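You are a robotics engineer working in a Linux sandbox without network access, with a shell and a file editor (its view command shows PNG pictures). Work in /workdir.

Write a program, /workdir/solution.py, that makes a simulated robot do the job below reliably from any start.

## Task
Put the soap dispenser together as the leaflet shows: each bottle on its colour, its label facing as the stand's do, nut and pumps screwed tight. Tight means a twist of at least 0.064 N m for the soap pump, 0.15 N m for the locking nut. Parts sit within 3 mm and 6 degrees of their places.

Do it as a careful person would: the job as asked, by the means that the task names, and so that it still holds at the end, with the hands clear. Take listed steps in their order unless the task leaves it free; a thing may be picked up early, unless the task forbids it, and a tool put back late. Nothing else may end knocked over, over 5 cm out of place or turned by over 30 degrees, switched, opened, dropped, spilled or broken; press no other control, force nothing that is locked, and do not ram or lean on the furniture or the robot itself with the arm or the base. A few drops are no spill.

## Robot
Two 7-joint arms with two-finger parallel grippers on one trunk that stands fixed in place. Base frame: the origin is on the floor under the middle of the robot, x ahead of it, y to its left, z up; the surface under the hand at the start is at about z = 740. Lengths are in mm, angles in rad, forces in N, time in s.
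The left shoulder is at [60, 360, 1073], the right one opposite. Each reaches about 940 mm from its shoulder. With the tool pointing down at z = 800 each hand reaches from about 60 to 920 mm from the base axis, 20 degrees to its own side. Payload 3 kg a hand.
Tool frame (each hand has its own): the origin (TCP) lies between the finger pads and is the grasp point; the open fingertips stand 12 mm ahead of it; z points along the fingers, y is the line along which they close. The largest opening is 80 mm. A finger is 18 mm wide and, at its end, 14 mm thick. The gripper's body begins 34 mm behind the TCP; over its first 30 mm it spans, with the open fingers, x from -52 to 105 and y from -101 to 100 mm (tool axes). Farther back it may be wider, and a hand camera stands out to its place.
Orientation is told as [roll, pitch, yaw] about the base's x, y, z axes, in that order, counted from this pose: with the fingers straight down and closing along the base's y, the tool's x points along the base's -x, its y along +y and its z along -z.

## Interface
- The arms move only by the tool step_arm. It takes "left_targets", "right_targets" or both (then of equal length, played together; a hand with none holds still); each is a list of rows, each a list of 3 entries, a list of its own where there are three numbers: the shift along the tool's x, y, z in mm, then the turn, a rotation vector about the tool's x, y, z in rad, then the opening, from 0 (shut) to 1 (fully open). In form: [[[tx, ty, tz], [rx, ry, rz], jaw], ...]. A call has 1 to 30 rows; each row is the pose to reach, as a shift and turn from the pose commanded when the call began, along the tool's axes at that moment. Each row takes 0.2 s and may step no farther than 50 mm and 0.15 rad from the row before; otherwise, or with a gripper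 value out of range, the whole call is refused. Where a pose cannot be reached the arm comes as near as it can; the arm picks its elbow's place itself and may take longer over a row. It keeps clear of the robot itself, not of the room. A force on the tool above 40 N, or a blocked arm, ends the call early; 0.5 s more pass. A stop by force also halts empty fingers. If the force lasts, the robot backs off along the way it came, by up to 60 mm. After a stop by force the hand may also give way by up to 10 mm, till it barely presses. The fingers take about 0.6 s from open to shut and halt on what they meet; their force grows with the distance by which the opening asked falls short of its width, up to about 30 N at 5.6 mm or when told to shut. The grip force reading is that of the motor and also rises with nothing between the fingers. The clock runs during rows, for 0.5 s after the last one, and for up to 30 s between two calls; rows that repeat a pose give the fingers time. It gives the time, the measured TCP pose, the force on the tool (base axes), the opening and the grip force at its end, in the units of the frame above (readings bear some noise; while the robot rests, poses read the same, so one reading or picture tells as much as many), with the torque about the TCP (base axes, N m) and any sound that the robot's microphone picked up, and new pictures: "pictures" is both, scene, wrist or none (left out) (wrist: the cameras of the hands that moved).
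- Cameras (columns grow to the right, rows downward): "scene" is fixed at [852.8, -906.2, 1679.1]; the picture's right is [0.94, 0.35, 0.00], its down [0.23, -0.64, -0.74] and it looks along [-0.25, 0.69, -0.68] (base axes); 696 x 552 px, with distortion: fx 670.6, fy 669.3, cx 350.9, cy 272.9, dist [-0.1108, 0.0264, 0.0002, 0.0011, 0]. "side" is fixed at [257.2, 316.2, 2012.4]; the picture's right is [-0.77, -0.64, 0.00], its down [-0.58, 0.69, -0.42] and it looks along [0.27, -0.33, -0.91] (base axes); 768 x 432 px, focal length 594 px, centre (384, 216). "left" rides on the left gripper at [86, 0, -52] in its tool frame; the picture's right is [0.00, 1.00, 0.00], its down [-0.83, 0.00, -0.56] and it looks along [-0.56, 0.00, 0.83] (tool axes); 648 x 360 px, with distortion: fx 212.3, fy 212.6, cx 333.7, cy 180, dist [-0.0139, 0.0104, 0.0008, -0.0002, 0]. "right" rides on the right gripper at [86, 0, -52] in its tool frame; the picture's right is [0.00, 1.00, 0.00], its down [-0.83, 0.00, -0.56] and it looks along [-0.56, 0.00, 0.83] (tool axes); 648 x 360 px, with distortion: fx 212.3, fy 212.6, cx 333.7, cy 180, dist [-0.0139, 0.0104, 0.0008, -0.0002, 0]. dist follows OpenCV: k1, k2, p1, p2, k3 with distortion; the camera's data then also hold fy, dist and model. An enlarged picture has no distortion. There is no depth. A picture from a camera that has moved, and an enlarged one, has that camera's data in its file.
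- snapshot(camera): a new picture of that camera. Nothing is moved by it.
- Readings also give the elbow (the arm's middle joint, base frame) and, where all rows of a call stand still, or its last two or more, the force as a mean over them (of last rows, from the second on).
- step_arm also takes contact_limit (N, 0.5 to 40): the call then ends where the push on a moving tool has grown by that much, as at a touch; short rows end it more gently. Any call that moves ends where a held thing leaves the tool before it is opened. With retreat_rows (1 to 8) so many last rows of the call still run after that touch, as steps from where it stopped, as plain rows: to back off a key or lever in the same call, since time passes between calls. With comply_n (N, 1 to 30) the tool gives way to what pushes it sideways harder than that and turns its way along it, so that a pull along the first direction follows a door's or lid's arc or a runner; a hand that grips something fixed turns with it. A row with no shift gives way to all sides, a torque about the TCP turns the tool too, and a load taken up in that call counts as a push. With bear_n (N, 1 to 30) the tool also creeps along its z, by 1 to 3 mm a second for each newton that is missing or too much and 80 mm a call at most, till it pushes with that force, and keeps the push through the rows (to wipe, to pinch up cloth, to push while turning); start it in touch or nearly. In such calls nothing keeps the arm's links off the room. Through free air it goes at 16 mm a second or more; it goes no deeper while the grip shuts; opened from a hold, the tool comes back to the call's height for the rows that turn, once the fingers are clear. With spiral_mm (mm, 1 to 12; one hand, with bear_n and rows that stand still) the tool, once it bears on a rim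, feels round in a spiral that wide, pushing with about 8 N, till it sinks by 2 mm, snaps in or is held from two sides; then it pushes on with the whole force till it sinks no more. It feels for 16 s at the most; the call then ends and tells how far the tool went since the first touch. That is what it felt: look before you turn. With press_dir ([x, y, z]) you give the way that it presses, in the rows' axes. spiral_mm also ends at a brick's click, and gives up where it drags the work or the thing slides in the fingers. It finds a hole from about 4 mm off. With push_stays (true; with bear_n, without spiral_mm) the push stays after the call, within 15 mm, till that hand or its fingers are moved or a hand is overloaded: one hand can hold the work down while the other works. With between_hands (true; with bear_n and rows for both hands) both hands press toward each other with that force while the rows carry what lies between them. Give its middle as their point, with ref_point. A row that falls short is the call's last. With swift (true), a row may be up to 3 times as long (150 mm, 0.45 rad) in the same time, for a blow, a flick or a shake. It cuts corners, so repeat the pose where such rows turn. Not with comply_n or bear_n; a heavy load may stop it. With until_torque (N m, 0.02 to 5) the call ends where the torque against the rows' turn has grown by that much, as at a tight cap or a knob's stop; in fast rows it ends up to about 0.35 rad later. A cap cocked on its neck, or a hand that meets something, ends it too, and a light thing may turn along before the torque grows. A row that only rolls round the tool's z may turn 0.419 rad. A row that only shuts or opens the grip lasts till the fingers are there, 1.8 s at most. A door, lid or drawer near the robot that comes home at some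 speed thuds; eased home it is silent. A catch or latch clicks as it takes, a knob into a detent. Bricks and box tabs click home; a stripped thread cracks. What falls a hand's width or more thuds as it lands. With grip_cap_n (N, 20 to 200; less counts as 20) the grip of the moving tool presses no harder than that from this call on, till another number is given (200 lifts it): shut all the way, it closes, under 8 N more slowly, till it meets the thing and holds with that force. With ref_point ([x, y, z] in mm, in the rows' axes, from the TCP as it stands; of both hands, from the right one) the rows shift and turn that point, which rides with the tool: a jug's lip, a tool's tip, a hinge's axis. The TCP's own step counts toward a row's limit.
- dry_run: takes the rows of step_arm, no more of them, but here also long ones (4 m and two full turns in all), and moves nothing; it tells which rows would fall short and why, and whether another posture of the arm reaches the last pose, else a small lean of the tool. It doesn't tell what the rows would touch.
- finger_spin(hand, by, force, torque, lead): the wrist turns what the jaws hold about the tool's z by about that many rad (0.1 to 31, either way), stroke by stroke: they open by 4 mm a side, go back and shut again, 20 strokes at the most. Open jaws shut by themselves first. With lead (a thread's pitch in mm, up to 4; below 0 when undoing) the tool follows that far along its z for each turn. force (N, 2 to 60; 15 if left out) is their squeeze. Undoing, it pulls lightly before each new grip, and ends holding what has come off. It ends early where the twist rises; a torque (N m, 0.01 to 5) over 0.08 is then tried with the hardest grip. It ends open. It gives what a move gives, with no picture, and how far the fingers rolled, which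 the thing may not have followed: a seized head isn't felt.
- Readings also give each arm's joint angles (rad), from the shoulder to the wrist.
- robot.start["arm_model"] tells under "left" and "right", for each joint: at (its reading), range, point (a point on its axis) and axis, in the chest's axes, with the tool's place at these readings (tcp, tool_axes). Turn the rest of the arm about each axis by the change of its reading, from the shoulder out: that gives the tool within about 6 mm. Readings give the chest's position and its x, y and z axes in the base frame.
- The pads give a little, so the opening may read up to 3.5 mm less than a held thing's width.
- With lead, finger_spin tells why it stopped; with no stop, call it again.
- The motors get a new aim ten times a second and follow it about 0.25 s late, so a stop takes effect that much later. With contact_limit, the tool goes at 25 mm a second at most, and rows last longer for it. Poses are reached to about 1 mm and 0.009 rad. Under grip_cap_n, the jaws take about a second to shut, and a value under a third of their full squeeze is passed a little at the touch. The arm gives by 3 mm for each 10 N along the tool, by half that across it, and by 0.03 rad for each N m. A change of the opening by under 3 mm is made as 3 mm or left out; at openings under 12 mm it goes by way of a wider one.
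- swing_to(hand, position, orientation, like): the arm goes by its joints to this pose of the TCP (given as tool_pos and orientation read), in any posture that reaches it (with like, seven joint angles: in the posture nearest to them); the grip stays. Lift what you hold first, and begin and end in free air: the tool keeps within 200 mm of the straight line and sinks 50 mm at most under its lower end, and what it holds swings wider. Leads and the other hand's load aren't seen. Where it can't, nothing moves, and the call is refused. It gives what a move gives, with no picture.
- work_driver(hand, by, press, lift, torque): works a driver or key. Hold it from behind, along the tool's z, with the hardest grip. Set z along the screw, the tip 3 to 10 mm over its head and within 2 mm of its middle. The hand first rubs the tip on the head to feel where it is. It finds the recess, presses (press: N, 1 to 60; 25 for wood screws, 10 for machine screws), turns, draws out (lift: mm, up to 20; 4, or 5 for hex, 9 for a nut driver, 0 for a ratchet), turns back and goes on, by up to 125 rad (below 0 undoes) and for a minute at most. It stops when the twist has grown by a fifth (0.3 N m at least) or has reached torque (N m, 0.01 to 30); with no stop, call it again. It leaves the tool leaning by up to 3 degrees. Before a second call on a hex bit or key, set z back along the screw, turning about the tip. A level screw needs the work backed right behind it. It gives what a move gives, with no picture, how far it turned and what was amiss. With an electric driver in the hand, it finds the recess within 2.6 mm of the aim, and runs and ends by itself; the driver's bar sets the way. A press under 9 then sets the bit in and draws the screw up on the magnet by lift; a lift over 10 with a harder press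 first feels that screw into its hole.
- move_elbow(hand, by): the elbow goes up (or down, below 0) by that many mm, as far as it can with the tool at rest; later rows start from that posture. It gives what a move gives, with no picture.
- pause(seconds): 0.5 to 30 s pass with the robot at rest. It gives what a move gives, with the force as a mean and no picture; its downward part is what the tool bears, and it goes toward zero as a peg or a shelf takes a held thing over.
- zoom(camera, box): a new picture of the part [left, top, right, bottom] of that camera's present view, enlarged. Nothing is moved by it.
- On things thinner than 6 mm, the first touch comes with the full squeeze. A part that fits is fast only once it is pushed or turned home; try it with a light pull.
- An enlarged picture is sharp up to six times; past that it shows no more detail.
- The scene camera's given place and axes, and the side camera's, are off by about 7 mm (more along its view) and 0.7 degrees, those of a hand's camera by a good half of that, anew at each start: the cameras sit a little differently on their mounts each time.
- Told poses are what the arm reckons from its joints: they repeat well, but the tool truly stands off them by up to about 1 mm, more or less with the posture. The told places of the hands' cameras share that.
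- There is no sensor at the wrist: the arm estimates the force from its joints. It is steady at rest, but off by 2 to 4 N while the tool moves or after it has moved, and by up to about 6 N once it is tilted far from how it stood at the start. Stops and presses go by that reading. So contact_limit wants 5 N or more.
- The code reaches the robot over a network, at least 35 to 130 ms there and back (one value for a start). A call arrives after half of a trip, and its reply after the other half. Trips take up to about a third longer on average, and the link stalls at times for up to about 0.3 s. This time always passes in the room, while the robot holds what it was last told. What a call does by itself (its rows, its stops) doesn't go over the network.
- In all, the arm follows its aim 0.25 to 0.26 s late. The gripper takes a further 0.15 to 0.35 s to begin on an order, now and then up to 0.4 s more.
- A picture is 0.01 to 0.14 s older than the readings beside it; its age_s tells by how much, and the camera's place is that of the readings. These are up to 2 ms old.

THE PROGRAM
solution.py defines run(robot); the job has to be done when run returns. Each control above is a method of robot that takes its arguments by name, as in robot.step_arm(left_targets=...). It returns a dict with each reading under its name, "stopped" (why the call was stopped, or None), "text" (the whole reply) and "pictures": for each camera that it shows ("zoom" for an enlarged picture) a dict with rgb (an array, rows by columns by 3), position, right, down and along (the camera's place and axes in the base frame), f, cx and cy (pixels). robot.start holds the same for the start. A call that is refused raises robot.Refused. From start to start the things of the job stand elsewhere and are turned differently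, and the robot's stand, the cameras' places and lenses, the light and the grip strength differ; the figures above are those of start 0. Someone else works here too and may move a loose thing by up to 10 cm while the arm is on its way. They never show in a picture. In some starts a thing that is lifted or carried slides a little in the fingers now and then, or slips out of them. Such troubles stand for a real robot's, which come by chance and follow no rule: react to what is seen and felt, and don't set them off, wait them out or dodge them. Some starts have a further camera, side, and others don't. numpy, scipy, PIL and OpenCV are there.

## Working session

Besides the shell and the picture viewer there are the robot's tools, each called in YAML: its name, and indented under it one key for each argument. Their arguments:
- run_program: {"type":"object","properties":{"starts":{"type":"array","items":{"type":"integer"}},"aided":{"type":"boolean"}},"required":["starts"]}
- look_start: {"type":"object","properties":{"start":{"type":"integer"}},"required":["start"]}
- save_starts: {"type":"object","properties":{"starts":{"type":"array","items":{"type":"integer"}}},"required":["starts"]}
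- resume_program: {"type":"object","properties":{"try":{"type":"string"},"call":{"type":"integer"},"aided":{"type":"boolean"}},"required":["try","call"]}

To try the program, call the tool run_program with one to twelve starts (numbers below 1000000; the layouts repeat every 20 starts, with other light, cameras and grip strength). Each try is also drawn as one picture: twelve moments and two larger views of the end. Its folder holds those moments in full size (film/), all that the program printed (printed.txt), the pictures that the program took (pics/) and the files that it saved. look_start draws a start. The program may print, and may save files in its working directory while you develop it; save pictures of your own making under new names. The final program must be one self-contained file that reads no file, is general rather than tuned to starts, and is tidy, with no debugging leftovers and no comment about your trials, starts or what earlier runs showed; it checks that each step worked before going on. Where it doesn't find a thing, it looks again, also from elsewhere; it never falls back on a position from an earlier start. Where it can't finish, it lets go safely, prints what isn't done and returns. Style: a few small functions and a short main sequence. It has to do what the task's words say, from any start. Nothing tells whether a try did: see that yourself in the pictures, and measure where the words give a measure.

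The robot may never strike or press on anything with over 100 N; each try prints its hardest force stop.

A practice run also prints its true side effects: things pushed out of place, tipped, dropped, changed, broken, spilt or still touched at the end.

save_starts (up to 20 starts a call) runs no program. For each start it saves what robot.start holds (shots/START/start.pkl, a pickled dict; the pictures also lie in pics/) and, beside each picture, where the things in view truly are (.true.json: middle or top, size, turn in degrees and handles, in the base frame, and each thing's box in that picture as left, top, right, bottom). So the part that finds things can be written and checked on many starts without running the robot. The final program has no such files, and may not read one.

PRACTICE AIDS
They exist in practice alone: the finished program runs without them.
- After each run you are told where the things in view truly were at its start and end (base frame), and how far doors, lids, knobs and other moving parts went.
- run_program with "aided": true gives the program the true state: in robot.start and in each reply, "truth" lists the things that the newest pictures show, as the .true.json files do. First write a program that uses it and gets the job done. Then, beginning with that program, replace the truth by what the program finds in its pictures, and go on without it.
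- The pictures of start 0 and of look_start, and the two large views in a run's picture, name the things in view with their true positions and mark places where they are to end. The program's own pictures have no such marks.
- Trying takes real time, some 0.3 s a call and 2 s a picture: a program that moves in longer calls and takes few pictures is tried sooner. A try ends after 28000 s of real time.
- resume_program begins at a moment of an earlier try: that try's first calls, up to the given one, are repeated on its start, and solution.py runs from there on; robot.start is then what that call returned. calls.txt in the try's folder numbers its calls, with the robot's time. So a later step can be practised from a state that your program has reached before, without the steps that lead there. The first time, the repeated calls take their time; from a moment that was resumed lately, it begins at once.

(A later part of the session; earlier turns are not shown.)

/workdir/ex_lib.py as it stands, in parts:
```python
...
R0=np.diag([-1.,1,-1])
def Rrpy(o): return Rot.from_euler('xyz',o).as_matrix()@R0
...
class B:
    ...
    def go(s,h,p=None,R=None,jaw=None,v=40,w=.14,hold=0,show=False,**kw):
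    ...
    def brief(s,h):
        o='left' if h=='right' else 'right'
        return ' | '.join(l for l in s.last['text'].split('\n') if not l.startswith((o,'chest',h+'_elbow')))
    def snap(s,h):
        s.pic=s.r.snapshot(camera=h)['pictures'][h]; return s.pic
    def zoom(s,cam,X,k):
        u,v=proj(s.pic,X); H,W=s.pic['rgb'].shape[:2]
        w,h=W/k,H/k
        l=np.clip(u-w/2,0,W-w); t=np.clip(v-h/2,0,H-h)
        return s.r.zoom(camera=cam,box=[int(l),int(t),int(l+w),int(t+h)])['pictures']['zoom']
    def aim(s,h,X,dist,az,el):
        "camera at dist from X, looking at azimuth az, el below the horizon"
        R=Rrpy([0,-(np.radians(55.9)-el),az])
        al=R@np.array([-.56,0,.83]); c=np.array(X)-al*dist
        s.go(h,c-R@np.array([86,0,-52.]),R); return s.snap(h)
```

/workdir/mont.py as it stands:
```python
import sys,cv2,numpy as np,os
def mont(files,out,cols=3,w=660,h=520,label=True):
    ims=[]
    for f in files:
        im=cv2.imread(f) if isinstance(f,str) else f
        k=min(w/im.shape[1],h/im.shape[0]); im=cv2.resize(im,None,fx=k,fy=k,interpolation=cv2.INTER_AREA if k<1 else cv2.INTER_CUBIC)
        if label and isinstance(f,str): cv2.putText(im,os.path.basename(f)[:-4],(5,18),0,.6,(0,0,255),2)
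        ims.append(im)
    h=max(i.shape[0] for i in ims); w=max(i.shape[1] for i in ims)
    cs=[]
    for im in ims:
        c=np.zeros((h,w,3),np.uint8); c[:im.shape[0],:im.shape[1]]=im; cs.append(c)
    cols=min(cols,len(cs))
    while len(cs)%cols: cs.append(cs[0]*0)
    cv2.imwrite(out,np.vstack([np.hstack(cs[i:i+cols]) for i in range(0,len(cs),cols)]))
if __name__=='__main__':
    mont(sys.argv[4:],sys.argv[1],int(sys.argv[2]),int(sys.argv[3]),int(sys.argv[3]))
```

View /workdir/v/a.png

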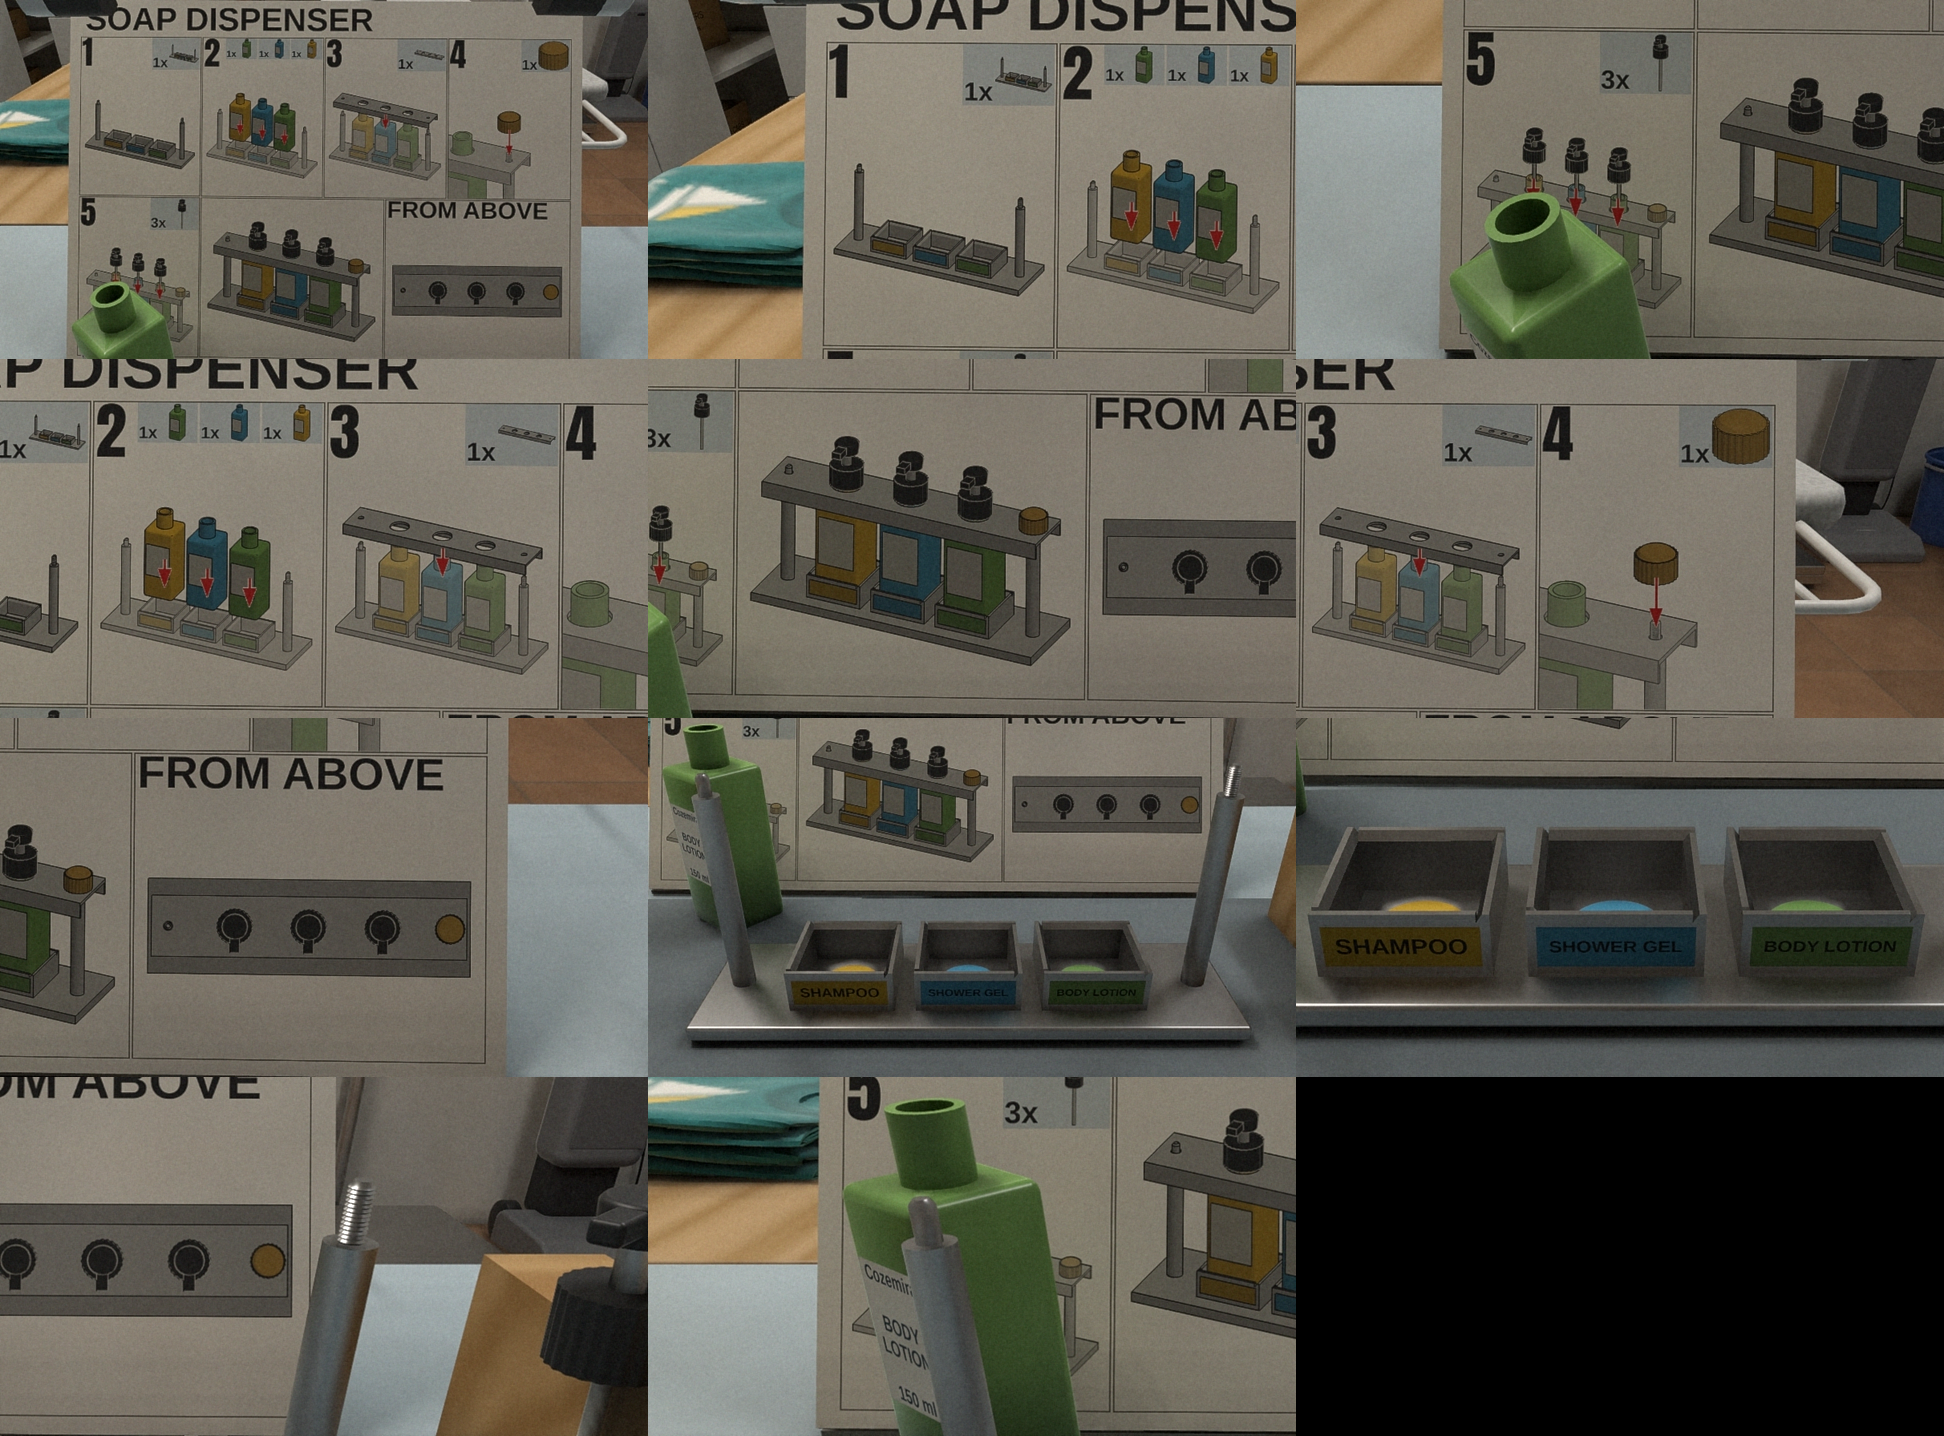

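```bash
cd /workdir
cat ex_lib.py - > solution.py <<'EOF'
def run(robot):
    b=B(robot); D=[]
    def shot(h,X,k,tag):
        p=b.zoom(h,X,k); D.append(dict(p,hand=h,tag=tag,pos=b.last[h+'_tool_pos'],ori=b.last[h+'_orientation'],state={k:v for k,v in b.last.items() if k not in('pictures','text')}))
    S=np.array([655,60,790.])
    b.go('left',[400,480,1100])
    for az,el,d in ((0,56,330),(0,80,330),(90,56,330),(-45,60,330),(45,35,330),(130,65,330)):
        b.aim('right',S,d,np.radians(az),np.radians(el)); shot('right',S,2 if az not in (90,130) else 1.7,'stand')
    b.aim('right',S,230,0,np.radians(70)); shot('right',[655,60,770],5,'pocket')
    b.aim('right',[535,60,766],260,0,np.radians(85)); shot('right',[535,60,766],2.5,'bar');shot('right',[535,175,766],6,'bar');shot('right',[535,-55,766],6,'bar')
    b.aim('right',[456,-48,748],180,0,np.radians(70)); shot('right',[456,-48,748],6,'nut')
    b.aim('right',[456,-48,748],200,0.3,np.radians(35)); shot('right',[456,-48,748],6,'nut'); shot('right',[535,-55,766],4,'bar')
    b.go('right',[450,-200,1050],R0)
    b.aim('right',[657,-183,830],260,np.radians(90),np.radians(25)); shot('right',[657,-183,811],3,'pump');shot('right',[657,-183,845],6,'pump');shot('right',[625,-160,800],2,'rack')
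    b.go('right',[600,-300,1050])
    b.aim('right',[714,-190,764],260,np.radians(90),np.radians(75)); shot('right',[714,-190,764],5,'pump');shot('right',[625,-160,800],1.5,'rack')
    b.go('right',[450,-400,1100],R0)
    for az,el,d in ((0,56,330),(0,80,330),(-90,56,330),(45,60,330),(-45,35,380),(-130,65,330)):
        b.aim('left',S,d,np.radians(az),np.radians(el)); shot('left',S,2 if az not in (-90,-130) else 1.7,'stand')
    b.aim('left',[485,235,820],280,np.radians(-60),np.radians(35)); shot('left',[485,235,811],3,'bottle')
    b.aim('left',[485,235,850],200,np.radians(-60),np.radians(80)); shot('left',[485,235,850],4,'bottle')
    b.aim('left',[900,74,870],500,np.radians(-60),np.radians(40)); shot('left',[900,74,870],1.5,'leaflet')
    b.aim('left',[800,74,800],550,np.radians(0),np.radians(50)); shot('left',[800,74,800],1.2,'leaflet')
    # hand geometry
    b.aim('left',[500,-200,1080],450,np.radians(-90),np.radians(5))
    for yaw,j in ((0,1),(np.pi/2,1),(np.pi/2,0)):
        b.go('right',[500,-200,1000],Rrpy([0,0,yaw]),jaw=j,hold=4); shot('left',[500,-200,1090],2,'hand'); shot('left',[500,-200,1030],5.5,'hand')
        b.snap('right'); shot('right',[500,-200,1000],2,'fingers')
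    pickle.dump(D,open('D.pkl','wb'))
EOF
```

```text
(no output)
```

run_program:
  starts: [18]
  aided: true

```text
start 18: the program ran to its end; ended at 93 s after 93 calls; force stops 0; side effects: none; picture: runs/004_start18/film.png
truly, at the start (base frame, mm): yellow dispenser bottle middle [609.0, 262.0, 811.0], turned 70.0 degrees; blue dispenser bottle middle [485.0, 235.0, 811.0], turned -143.0 degrees; green dispenser bottle middle [745.0, 201.0, 811.0], turned -121.0 degrees; locking bar middle [535.0, 60.0, 758.0], turned -90.0 degrees; soap pump middle [714.0, -190.0, 764.0], turned 73.0 degrees; soap pump middle [657.0, -183.0, 811.0], turned 38.0 degrees; soap pump middle [749.0, -140.0, 764.0], turned -137.0 degrees; locking nut middle [456.0, -48.0, 748.0], turned -109.0 degrees; dispenser stand middle [655.0, 60.0, 813.0], turned -90.0 degrees; dispenser work board middle [625.0, 60.0, 784.0], turned -90.0 degrees; soap dispenser leaflet middle [901.0, 74.0, 873.0], turned -90.0 degrees
truly, at the end (base frame, mm): yellow dispenser bottle middle [609.0, 262.0, 811.0], turned 70.0 degrees; blue dispenser bottle middle [485.0, 235.0, 811.0], turned -143.0 degrees; green dispenser bottle middle [745.0, 201.0, 811.0], turned -121.0 degrees; locking bar middle [535.0, 60.0, 758.0], turned -90.0 degrees; soap pump middle [714.0, -190.0, 764.0], turned 73.0 degrees; soap pump middle [657.0, -183.0, 811.0], turned 38.0 degrees; soap pump middle [749.0, -140.0, 764.0], turned -137.0 degrees; locking nut middle [456.0, -48.0, 748.0], turned -109.0 degrees; dispenser work board middle [625.0, 60.0, 784.0], turned -90.0 degrees; dispenser stand middle [655.0, 60.0, 813.0], turned -90.0 degrees
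time_s: 8.2 | right_tool_pos: [642.7, 59.4, 1030.6] | right_orientation: [-0.005, 0.374, -0.007] | right_contact_force: [0.4, -0.7, -1.7] | right_torque: [0.02, -0.02, 0.03] | right_grip_width: 79.9 | right_finger_force: 0.1 | right_joint angles: [0.476, 1.056, 0.278, 0.506, -0.021, 1.901, 0.654] | right hand out of reach, approached as far as the arm can: row 3 (row 3: the arm is stretched; short by 13.0 mm and 0.052 rad) | right joints allow a turn about the tool's z of: [1.396, -4.363]
```

```bash
cd /workdir; python3 -c "
from mont import *
import pickle
D=pickle.load(open('runs/004_start18/D.pkl','rb'))
def im(i):
    a=D[i]['rgb'][:,:,::-1].copy(); cv2.putText(a,str(i),(5,20),0,.7,(0,0,255),2); return a
print([(i,d['tag']) for i,d in enumerate(D)])
mont([im(i) for i in [0,2,5]+list(range(6,18))],'v/a.png',3,648,360)
mont([im(i) for i in range(24,len(D)) if i!=33],'v/b.png',3,648,360)
"
```

```text
[(0, 'stand'), (1, 'stand'), (2, 'stand'), (3, 'stand'), (4, 'stand'), (5, 'stand'), (6, 'pocket'), (7, 'bar'), (8, 'bar'), (9, 'bar'), (10, 'nut'), (11, 'nut'), (12, 'bar'), (13, 'pump'), (14, 'pump'), (15, 'rack'), (16, 'pump'), (17, 'rack'), (18, 'stand'), (19, 'stand'), (20, 'stand'), (21, 'stand'), (22, 'stand'), (23, 'stand'), (24, 'bottle'), (25, 'bottle'), (26, 'leaflet'), (27, 'leaflet'), (28, 'hand'), (29, 'hand'), (30, 'fingers'), (31, 'hand'), (32, 'hand'), (33, 'fingers'), (34, 'hand'), (35, 'hand'), (36, 'fingers')]
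```

View /workdir/v/a.png

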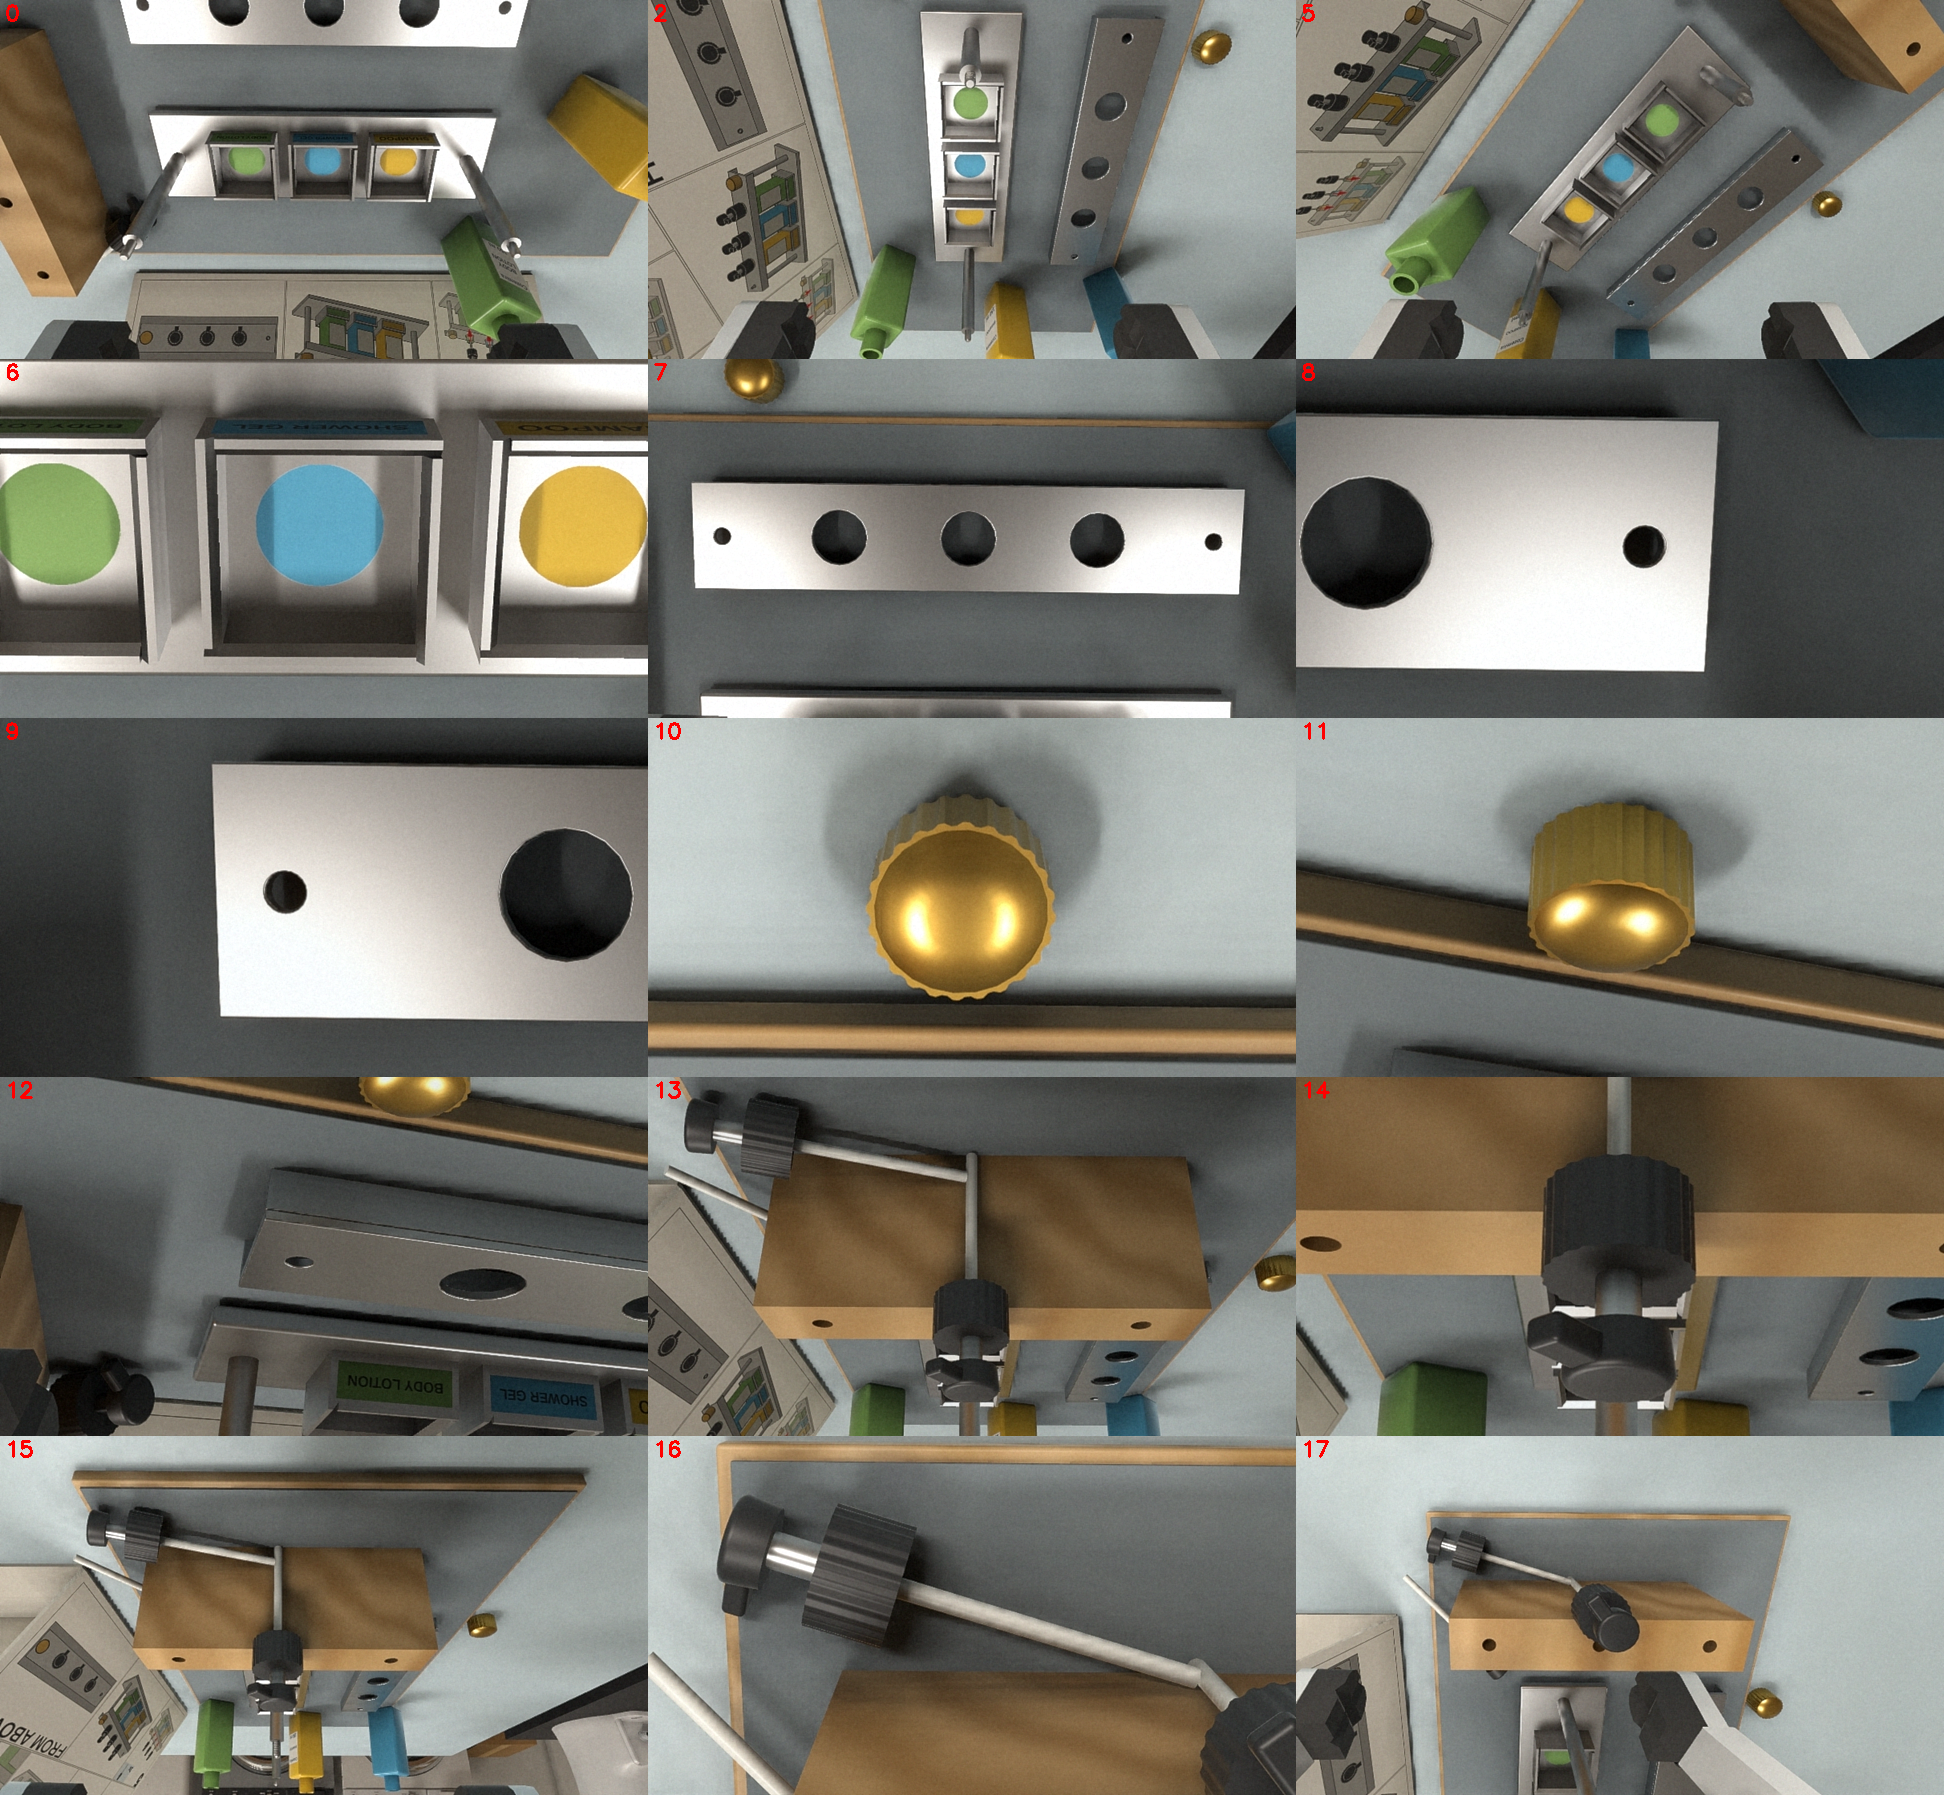

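View /workdir/v/b.png

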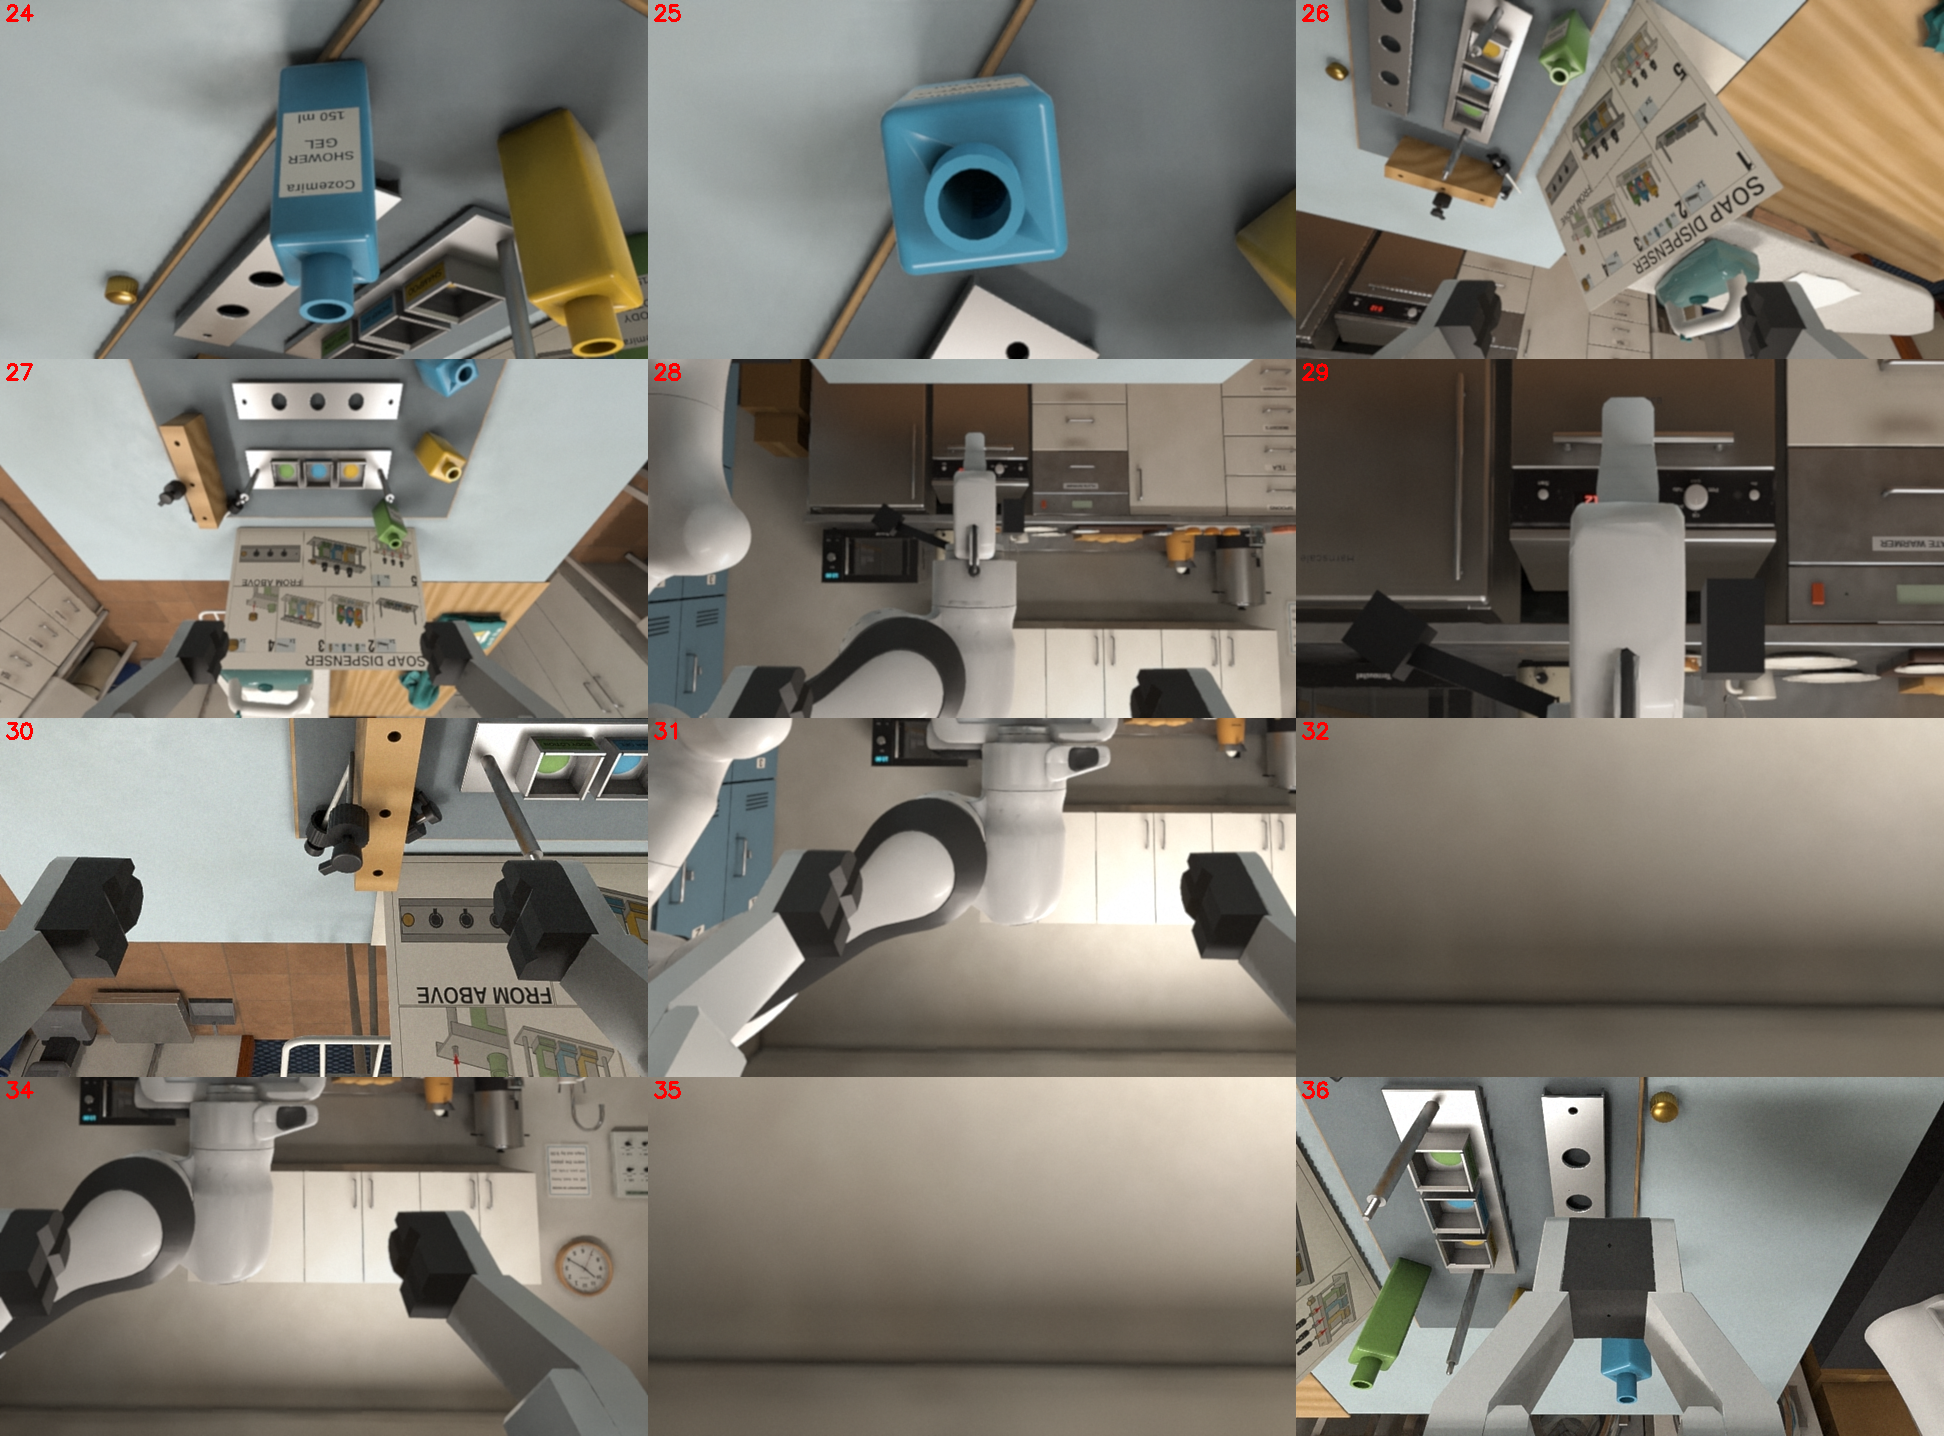

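```bash
cd /workdir; cat ex_lib.py - > solution.py <<'EOF'
def run(robot):
    b=B(robot); D=[]
    def shot(h,X,k,tag):
        b.snap(h); p=b.zoom(h,X,k); D.append(dict(p,hand=h,tag=tag,pos=b.last[h+'_tool_pos'],ori=b.last[h+'_orientation'],state={k:v for k,v in b.last.items() if k not in('pictures','text')}))
    b.aim('left',[500,-300,1050],600,np.radians(-90),np.radians(0))
    for yaw,j in ((0,1),(np.pi/2,1),(-np.pi/2,0)):
        b.go('right',[500,-300,1000],Rrpy([0,0,0]),jaw=j)
        b.go('right',[500,-300,1000],Rrpy([0,0,yaw]),jaw=j,hold=4); shot('left',[500,-300,1130],3,'hand'); shot('left',[500,-300,1050],6,'hand')
    b.go('right',[500,-300,1000],R0,jaw=.3,hold=4)
    b.go('right',[500,-100,1050],Rrpy([0,0,np.pi/2]),jaw=.3,hold=4)
    b.aim('left',[500,-100,1050],210,np.radians(-90),np.radians(0))
    shot('left',[500,-100,1060],6,'pads')
    shot('right',[500,-100,1050],6,'pads')
    b.go('right',jaw=1,hold=4)
    shot('right',[540,-100,1050],6,'pads')
    shot('right',[460,-100,1050],6,'pads')
    b.go('right',jaw=0,hold=4)
    shot('left',[500,-100,1060],6,'pads')
    shot('right',[500,-100,1050],6,'pads')
    b.go('left',[450,400,1100],R0)
    b.go('right',[500,-300,1050],R0,show=True)
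    for like in ([0,-.2,0,2.3,0,1,0],[1,-.4,-1,2.3,0,1,0],[-1,-.4,1,2.3,0,1,0]):
        b.last=robot.swing_to(hand='right',position=[500,-300,1050],orientation=[0,0,0],like=like); print(b.brief('right'))
        b.go('right',[500,-300,1000],show=True,v=10)
        b.go('right',[500,-300,1050],show=True,v=2)
    b.last=robot.swing_to(hand='right',position=[650,0,1000],orientation=[0,-.8,1],like=[0,-.2,0,2.3,0,1,0]); print(b.brief('right'))
    b.last=robot.swing_to(hand='right',position=[500,-300,1000],orientation=[0,0,3],like=[0,-.2,0,2.3,0,1,-3]); print(b.brief('right'))
    pickle.dump(D,open('D.pkl','wb'))
EOF
```

```text
(no output)
```

run_program:
  starts: [18]

```text
start 18: the program ran to its end; ended at 79 s after 51 calls; force stops 0; side effects: none; picture: runs/005_start18/film.png
truly, at the start (base frame, mm): yellow dispenser bottle middle [609.0, 262.0, 811.0], turned 70.0 degrees; blue dispenser bottle middle [485.0, 235.0, 811.0], turned -143.0 degrees; green dispenser bottle middle [745.0, 201.0, 811.0], turned -121.0 degrees; locking bar middle [535.0, 60.0, 758.0], turned -90.0 degrees; soap pump middle [714.0, -190.0, 764.0], turned 73.0 degrees; soap pump middle [657.0, -183.0, 811.0], turned 38.0 degrees; soap pump middle [749.0, -140.0, 764.0], turned -137.0 degrees; locking nut middle [456.0, -48.0, 748.0], turned -109.0 degrees; dispenser stand middle [655.0, 60.0, 813.0], turned -90.0 degrees; dispenser work board middle [625.0, 60.0, 784.0], turned -90.0 degrees; soap dispenser leaflet middle [901.0, 74.0, 873.0], turned -90.0 degrees
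truly, at the end (base frame, mm): yellow dispenser bottle middle [609.0, 262.0, 811.0], turned 70.0 degrees; blue dispenser bottle middle [485.0, 235.0, 811.0], turned -143.0 degrees; green dispenser bottle middle [745.0, 201.0, 811.0], turned -121.0 degrees; locking bar middle [535.0, 60.0, 758.0], turned -90.0 degrees; soap pump middle [714.0, -190.0, 764.0], turned 73.0 degrees; soap pump middle [657.0, -183.0, 811.0], turned 38.0 degrees; soap pump middle [749.0, -140.0, 764.0], turned -137.0 degrees; locking nut middle [456.0, -48.0, 748.0], turned -109.0 degrees; dispenser work board middle [625.0, 60.0, 784.0], turned -90.0 degrees
torque: [0.19, -0.16, 0.03] | right_grip_width: 0.0 | right_finger_force: 28.6 | right_joint angles: [0.791, -0.351, -0.625, 2.429, -0.237, 1.019, 0.325]
time_s: 55.9 | right_tool_pos: [500.4, -300.2, 999.4] | right_orientation: [0.0, 0.005, -0.002] | right_contact_force: [0.8, 0.0, 0.4] | right_torque: [-0.02, -0.1, 0.11] | right_grip_width: 0.0 | right_finger_force: 28.5 | right_joint angles: [0.792, -0.26, -0.653, 2.499, -0.206, 0.867, 0.293] | right joints allow a turn about the tool's z of: [1.92, -4.538]
time_s: 61.8 | right_tool_pos: [499.4, -299.4, 1049.9] | right_orientation: [-0.002, 0.005, -0.002] | right_contact_force: [0.5, -0.8, -1.2] | right_torque: [0.07, -0.11, -0.12] | right_grip_width: 0.0 | right_finger_force: 28.7 | right_joint angles: [0.766, -0.346, -0.6, 2.433, -0.227, 1.016, 0.318] | right joints allow a turn about the tool's z of: [1.92, -4.538]
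time_s: 65.0 | right_tool_pos: [500.3, -300.1, 1050.2] | right_orientation: [0.0, -0.003, 0.004] | right_contact_force: [0.8, 0.1, -1.0] | right_torque: [0.05, 0.0, 0.09] | right_grip_width: 0.0 | right_finger_force: 28.8 | right_joint angles: [-0.689, -0.407, 0.782, 2.429, 0.332, 1.031, -0.127]
time_s: 66.8 | right_tool_pos: [499.6, -299.5, 999.8] | right_orientation: [0.0, -0.002, 0.002] | right_contact_force: [1.2, -0.7, -0.2] | right_torque: [0.22, 0.0, 0.13] | right_grip_width: 0.0 | right_finger_force: 28.2 | right_joint angles: [-0.702, -0.316, 0.831, 2.501, 0.302, 0.878, -0.093] | right joints allow a turn about the tool's z of: [2.618, -3.665]
time_s: 72.7 | right_tool_pos: [499.8, -300.5, 1050.4] | right_orientation: [0.0, -0.002, 0.002] | right_contact_force: [-0.2, -1.8, -0.6] | right_torque: [0.05, -0.17, -0.16] | right_grip_width: 0.0 | right_finger_force: 28.0 | right_joint angles: [-0.667, -0.4, 0.759, 2.431, 0.318, 1.03, -0.117] | right joints allow a turn about the tool's z of: [2.618, -3.665]
time_s: 75.0 | right_tool_pos: [650.0, 0.4, 999.6] | right_orientation: [0.0, -0.801, 1.0] | right_contact_force: [0.3, 0.0, -1.6] | right_torque: [0.05, 0.05, 0.23] | right_grip_width: 0.0 | right_finger_force: 28.7 | right_joint angles: [-0.353, 0.541, 0.956, 2.105, 0.227, 0.009, -0.855]
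time_s: 78.5 | right_tool_pos: [500.3, -300.1, 1000.2] | right_orientation: [0.0, -0.002, 2.998] | right_contact_force: [0.1, 0.8, 0.0] | right_torque: [0.01, -0.15, 0.06] | right_grip_width: 0.0 | right_finger_force: 29.0 | right_joint angles: [0.164, -0.213, -0.028, 2.506, -0.007, 0.85, -2.859]
```

```bash
cd /workdir; cut -c1-700 runs/005_start18/printed.txt | sed 's/right_//g; s/| contact.*finger_force//' ; python3 -c "
from mont import *
import pickle
D=pickle.load(open('runs/005_start18/D.pkl','rb'))
def im(i):
    a=(255*(D[i]['rgb'][:,:,::-1]/255.)**.6).astype('uint8').copy(); cv2.putText(a,str(i),(5,20),0,.7,(0,0,255),2); return a
mont([im(i) for i in range(len(D))],'v/a.png',3,648,360)
"
```

```text
time_s: 43.6 | tool_pos: [499.2, -300.2, 1050.8] | orientation: [0.0, 0.0, -0.006] : 28.6 | joint angles: [0.096, -0.29, 0.038, 2.44, 0.014, 0.991, 0.131] | right joints allow a turn about the tool's z of: [2.094, -4.538]
time_s: 44.6 | tool_pos: [500.3, -300.2, 1050.0] | orientation: [0.0, 0.002, -0.002] : 29.0 | joint angles: [0.042, -0.286, 0.091, 2.436, 0.03, 0.991, 0.113]
time_s: 46.4 | tool_pos: [499.6, -300.0, 1000.1] | orientation: [-0.002, 0.002, -0.002] : 28.3 | joint angles: [0.042, -0.215, 0.094, 2.508, 0.026, 0.848, 0.119] | right joints allow a turn about the tool's z of: [2.094, -3.84]
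time_s: 52.0 | tool_pos: [500.0, -299.9, 1049.5] | orientation: [0.0, 0.0, -0.002] : 28.9 | joint angles: [0.042, -0.286, 0.091, 2.438, 0.03, 0.988, 0.115] | right joints allow a turn about the tool's z of: [2.094, -3.84]
time_s: 54.1 | tool_pos: [499.9, -300.2, 1050.3] | orientation: [-0.002, 0.005, -0.002] : 28.6 | joint angles: [0.791, -0.351, -0.625, 2.429, -0.237, 1.019, 0.325]
time_s: 55.9 | tool_pos: [500.4, -300.2, 999.4] | orientation: [0.0, 0.005, -0.002] : 28.5 | joint angles: [0.792, -0.26, -0.653, 2.499, -0.206, 0.867, 0.293] | right joints allow a turn about the tool's z of: [1.92, -4.538]
time_s: 61.8 | tool_pos: [499.4, -299.4, 1049.9] | orientation: [-0.002, 0.005, -0.002] : 28.7 | joint angles: [0.766, -0.346, -0.6, 2.433, -0.227, 1.016, 0.318] | right joints allow a turn about the tool's z of: [1.92, -4.538]
time_s: 65.0 | tool_pos: [500.3, -300.1, 1050.2] | orientation: [0.0, -0.003, 0.004] : 28.8 | joint angles: [-0.689, -0.407, 0.782, 2.429, 0.332, 1.031, -0.127]
time_s: 66.8 | tool_pos: [499.6, -299.5, 999.8] | orientation: [0.0, -0.002, 0.002] : 28.2 | joint angles: [-0.702, -0.316, 0.831, 2.501, 0.302, 0.878, -0.093] | right joints allow a turn about the tool's z of: [2.618, -3.665]
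time_s: 72.7 | tool_pos: [499.8, -300.5, 1050.4] | orientation: [0.0, -0.002, 0.002] : 28.0 | joint angles: [-0.667, -0.4, 0.759, 2.431, 0.318, 1.03, -0.117] | right joints allow a turn about the tool's z of: [2.618, -3.665]
time_s: 75.0 | tool_pos: [650.0, 0.4, 999.6] | orientation: [0.0, -0.801, 1.0] : 28.7 | joint angles: [-0.353, 0.541, 0.956, 2.105, 0.227, 0.009, -0.855]
time_s: 78.5 | tool_pos: [500.3, -300.1, 1000.2] | orientation: [0.0, -0.002, 2.998] : 29.0 | joint angles: [0.164, -0.213, -0.028, 2.506, -0.007, 0.85, -2.859]
```

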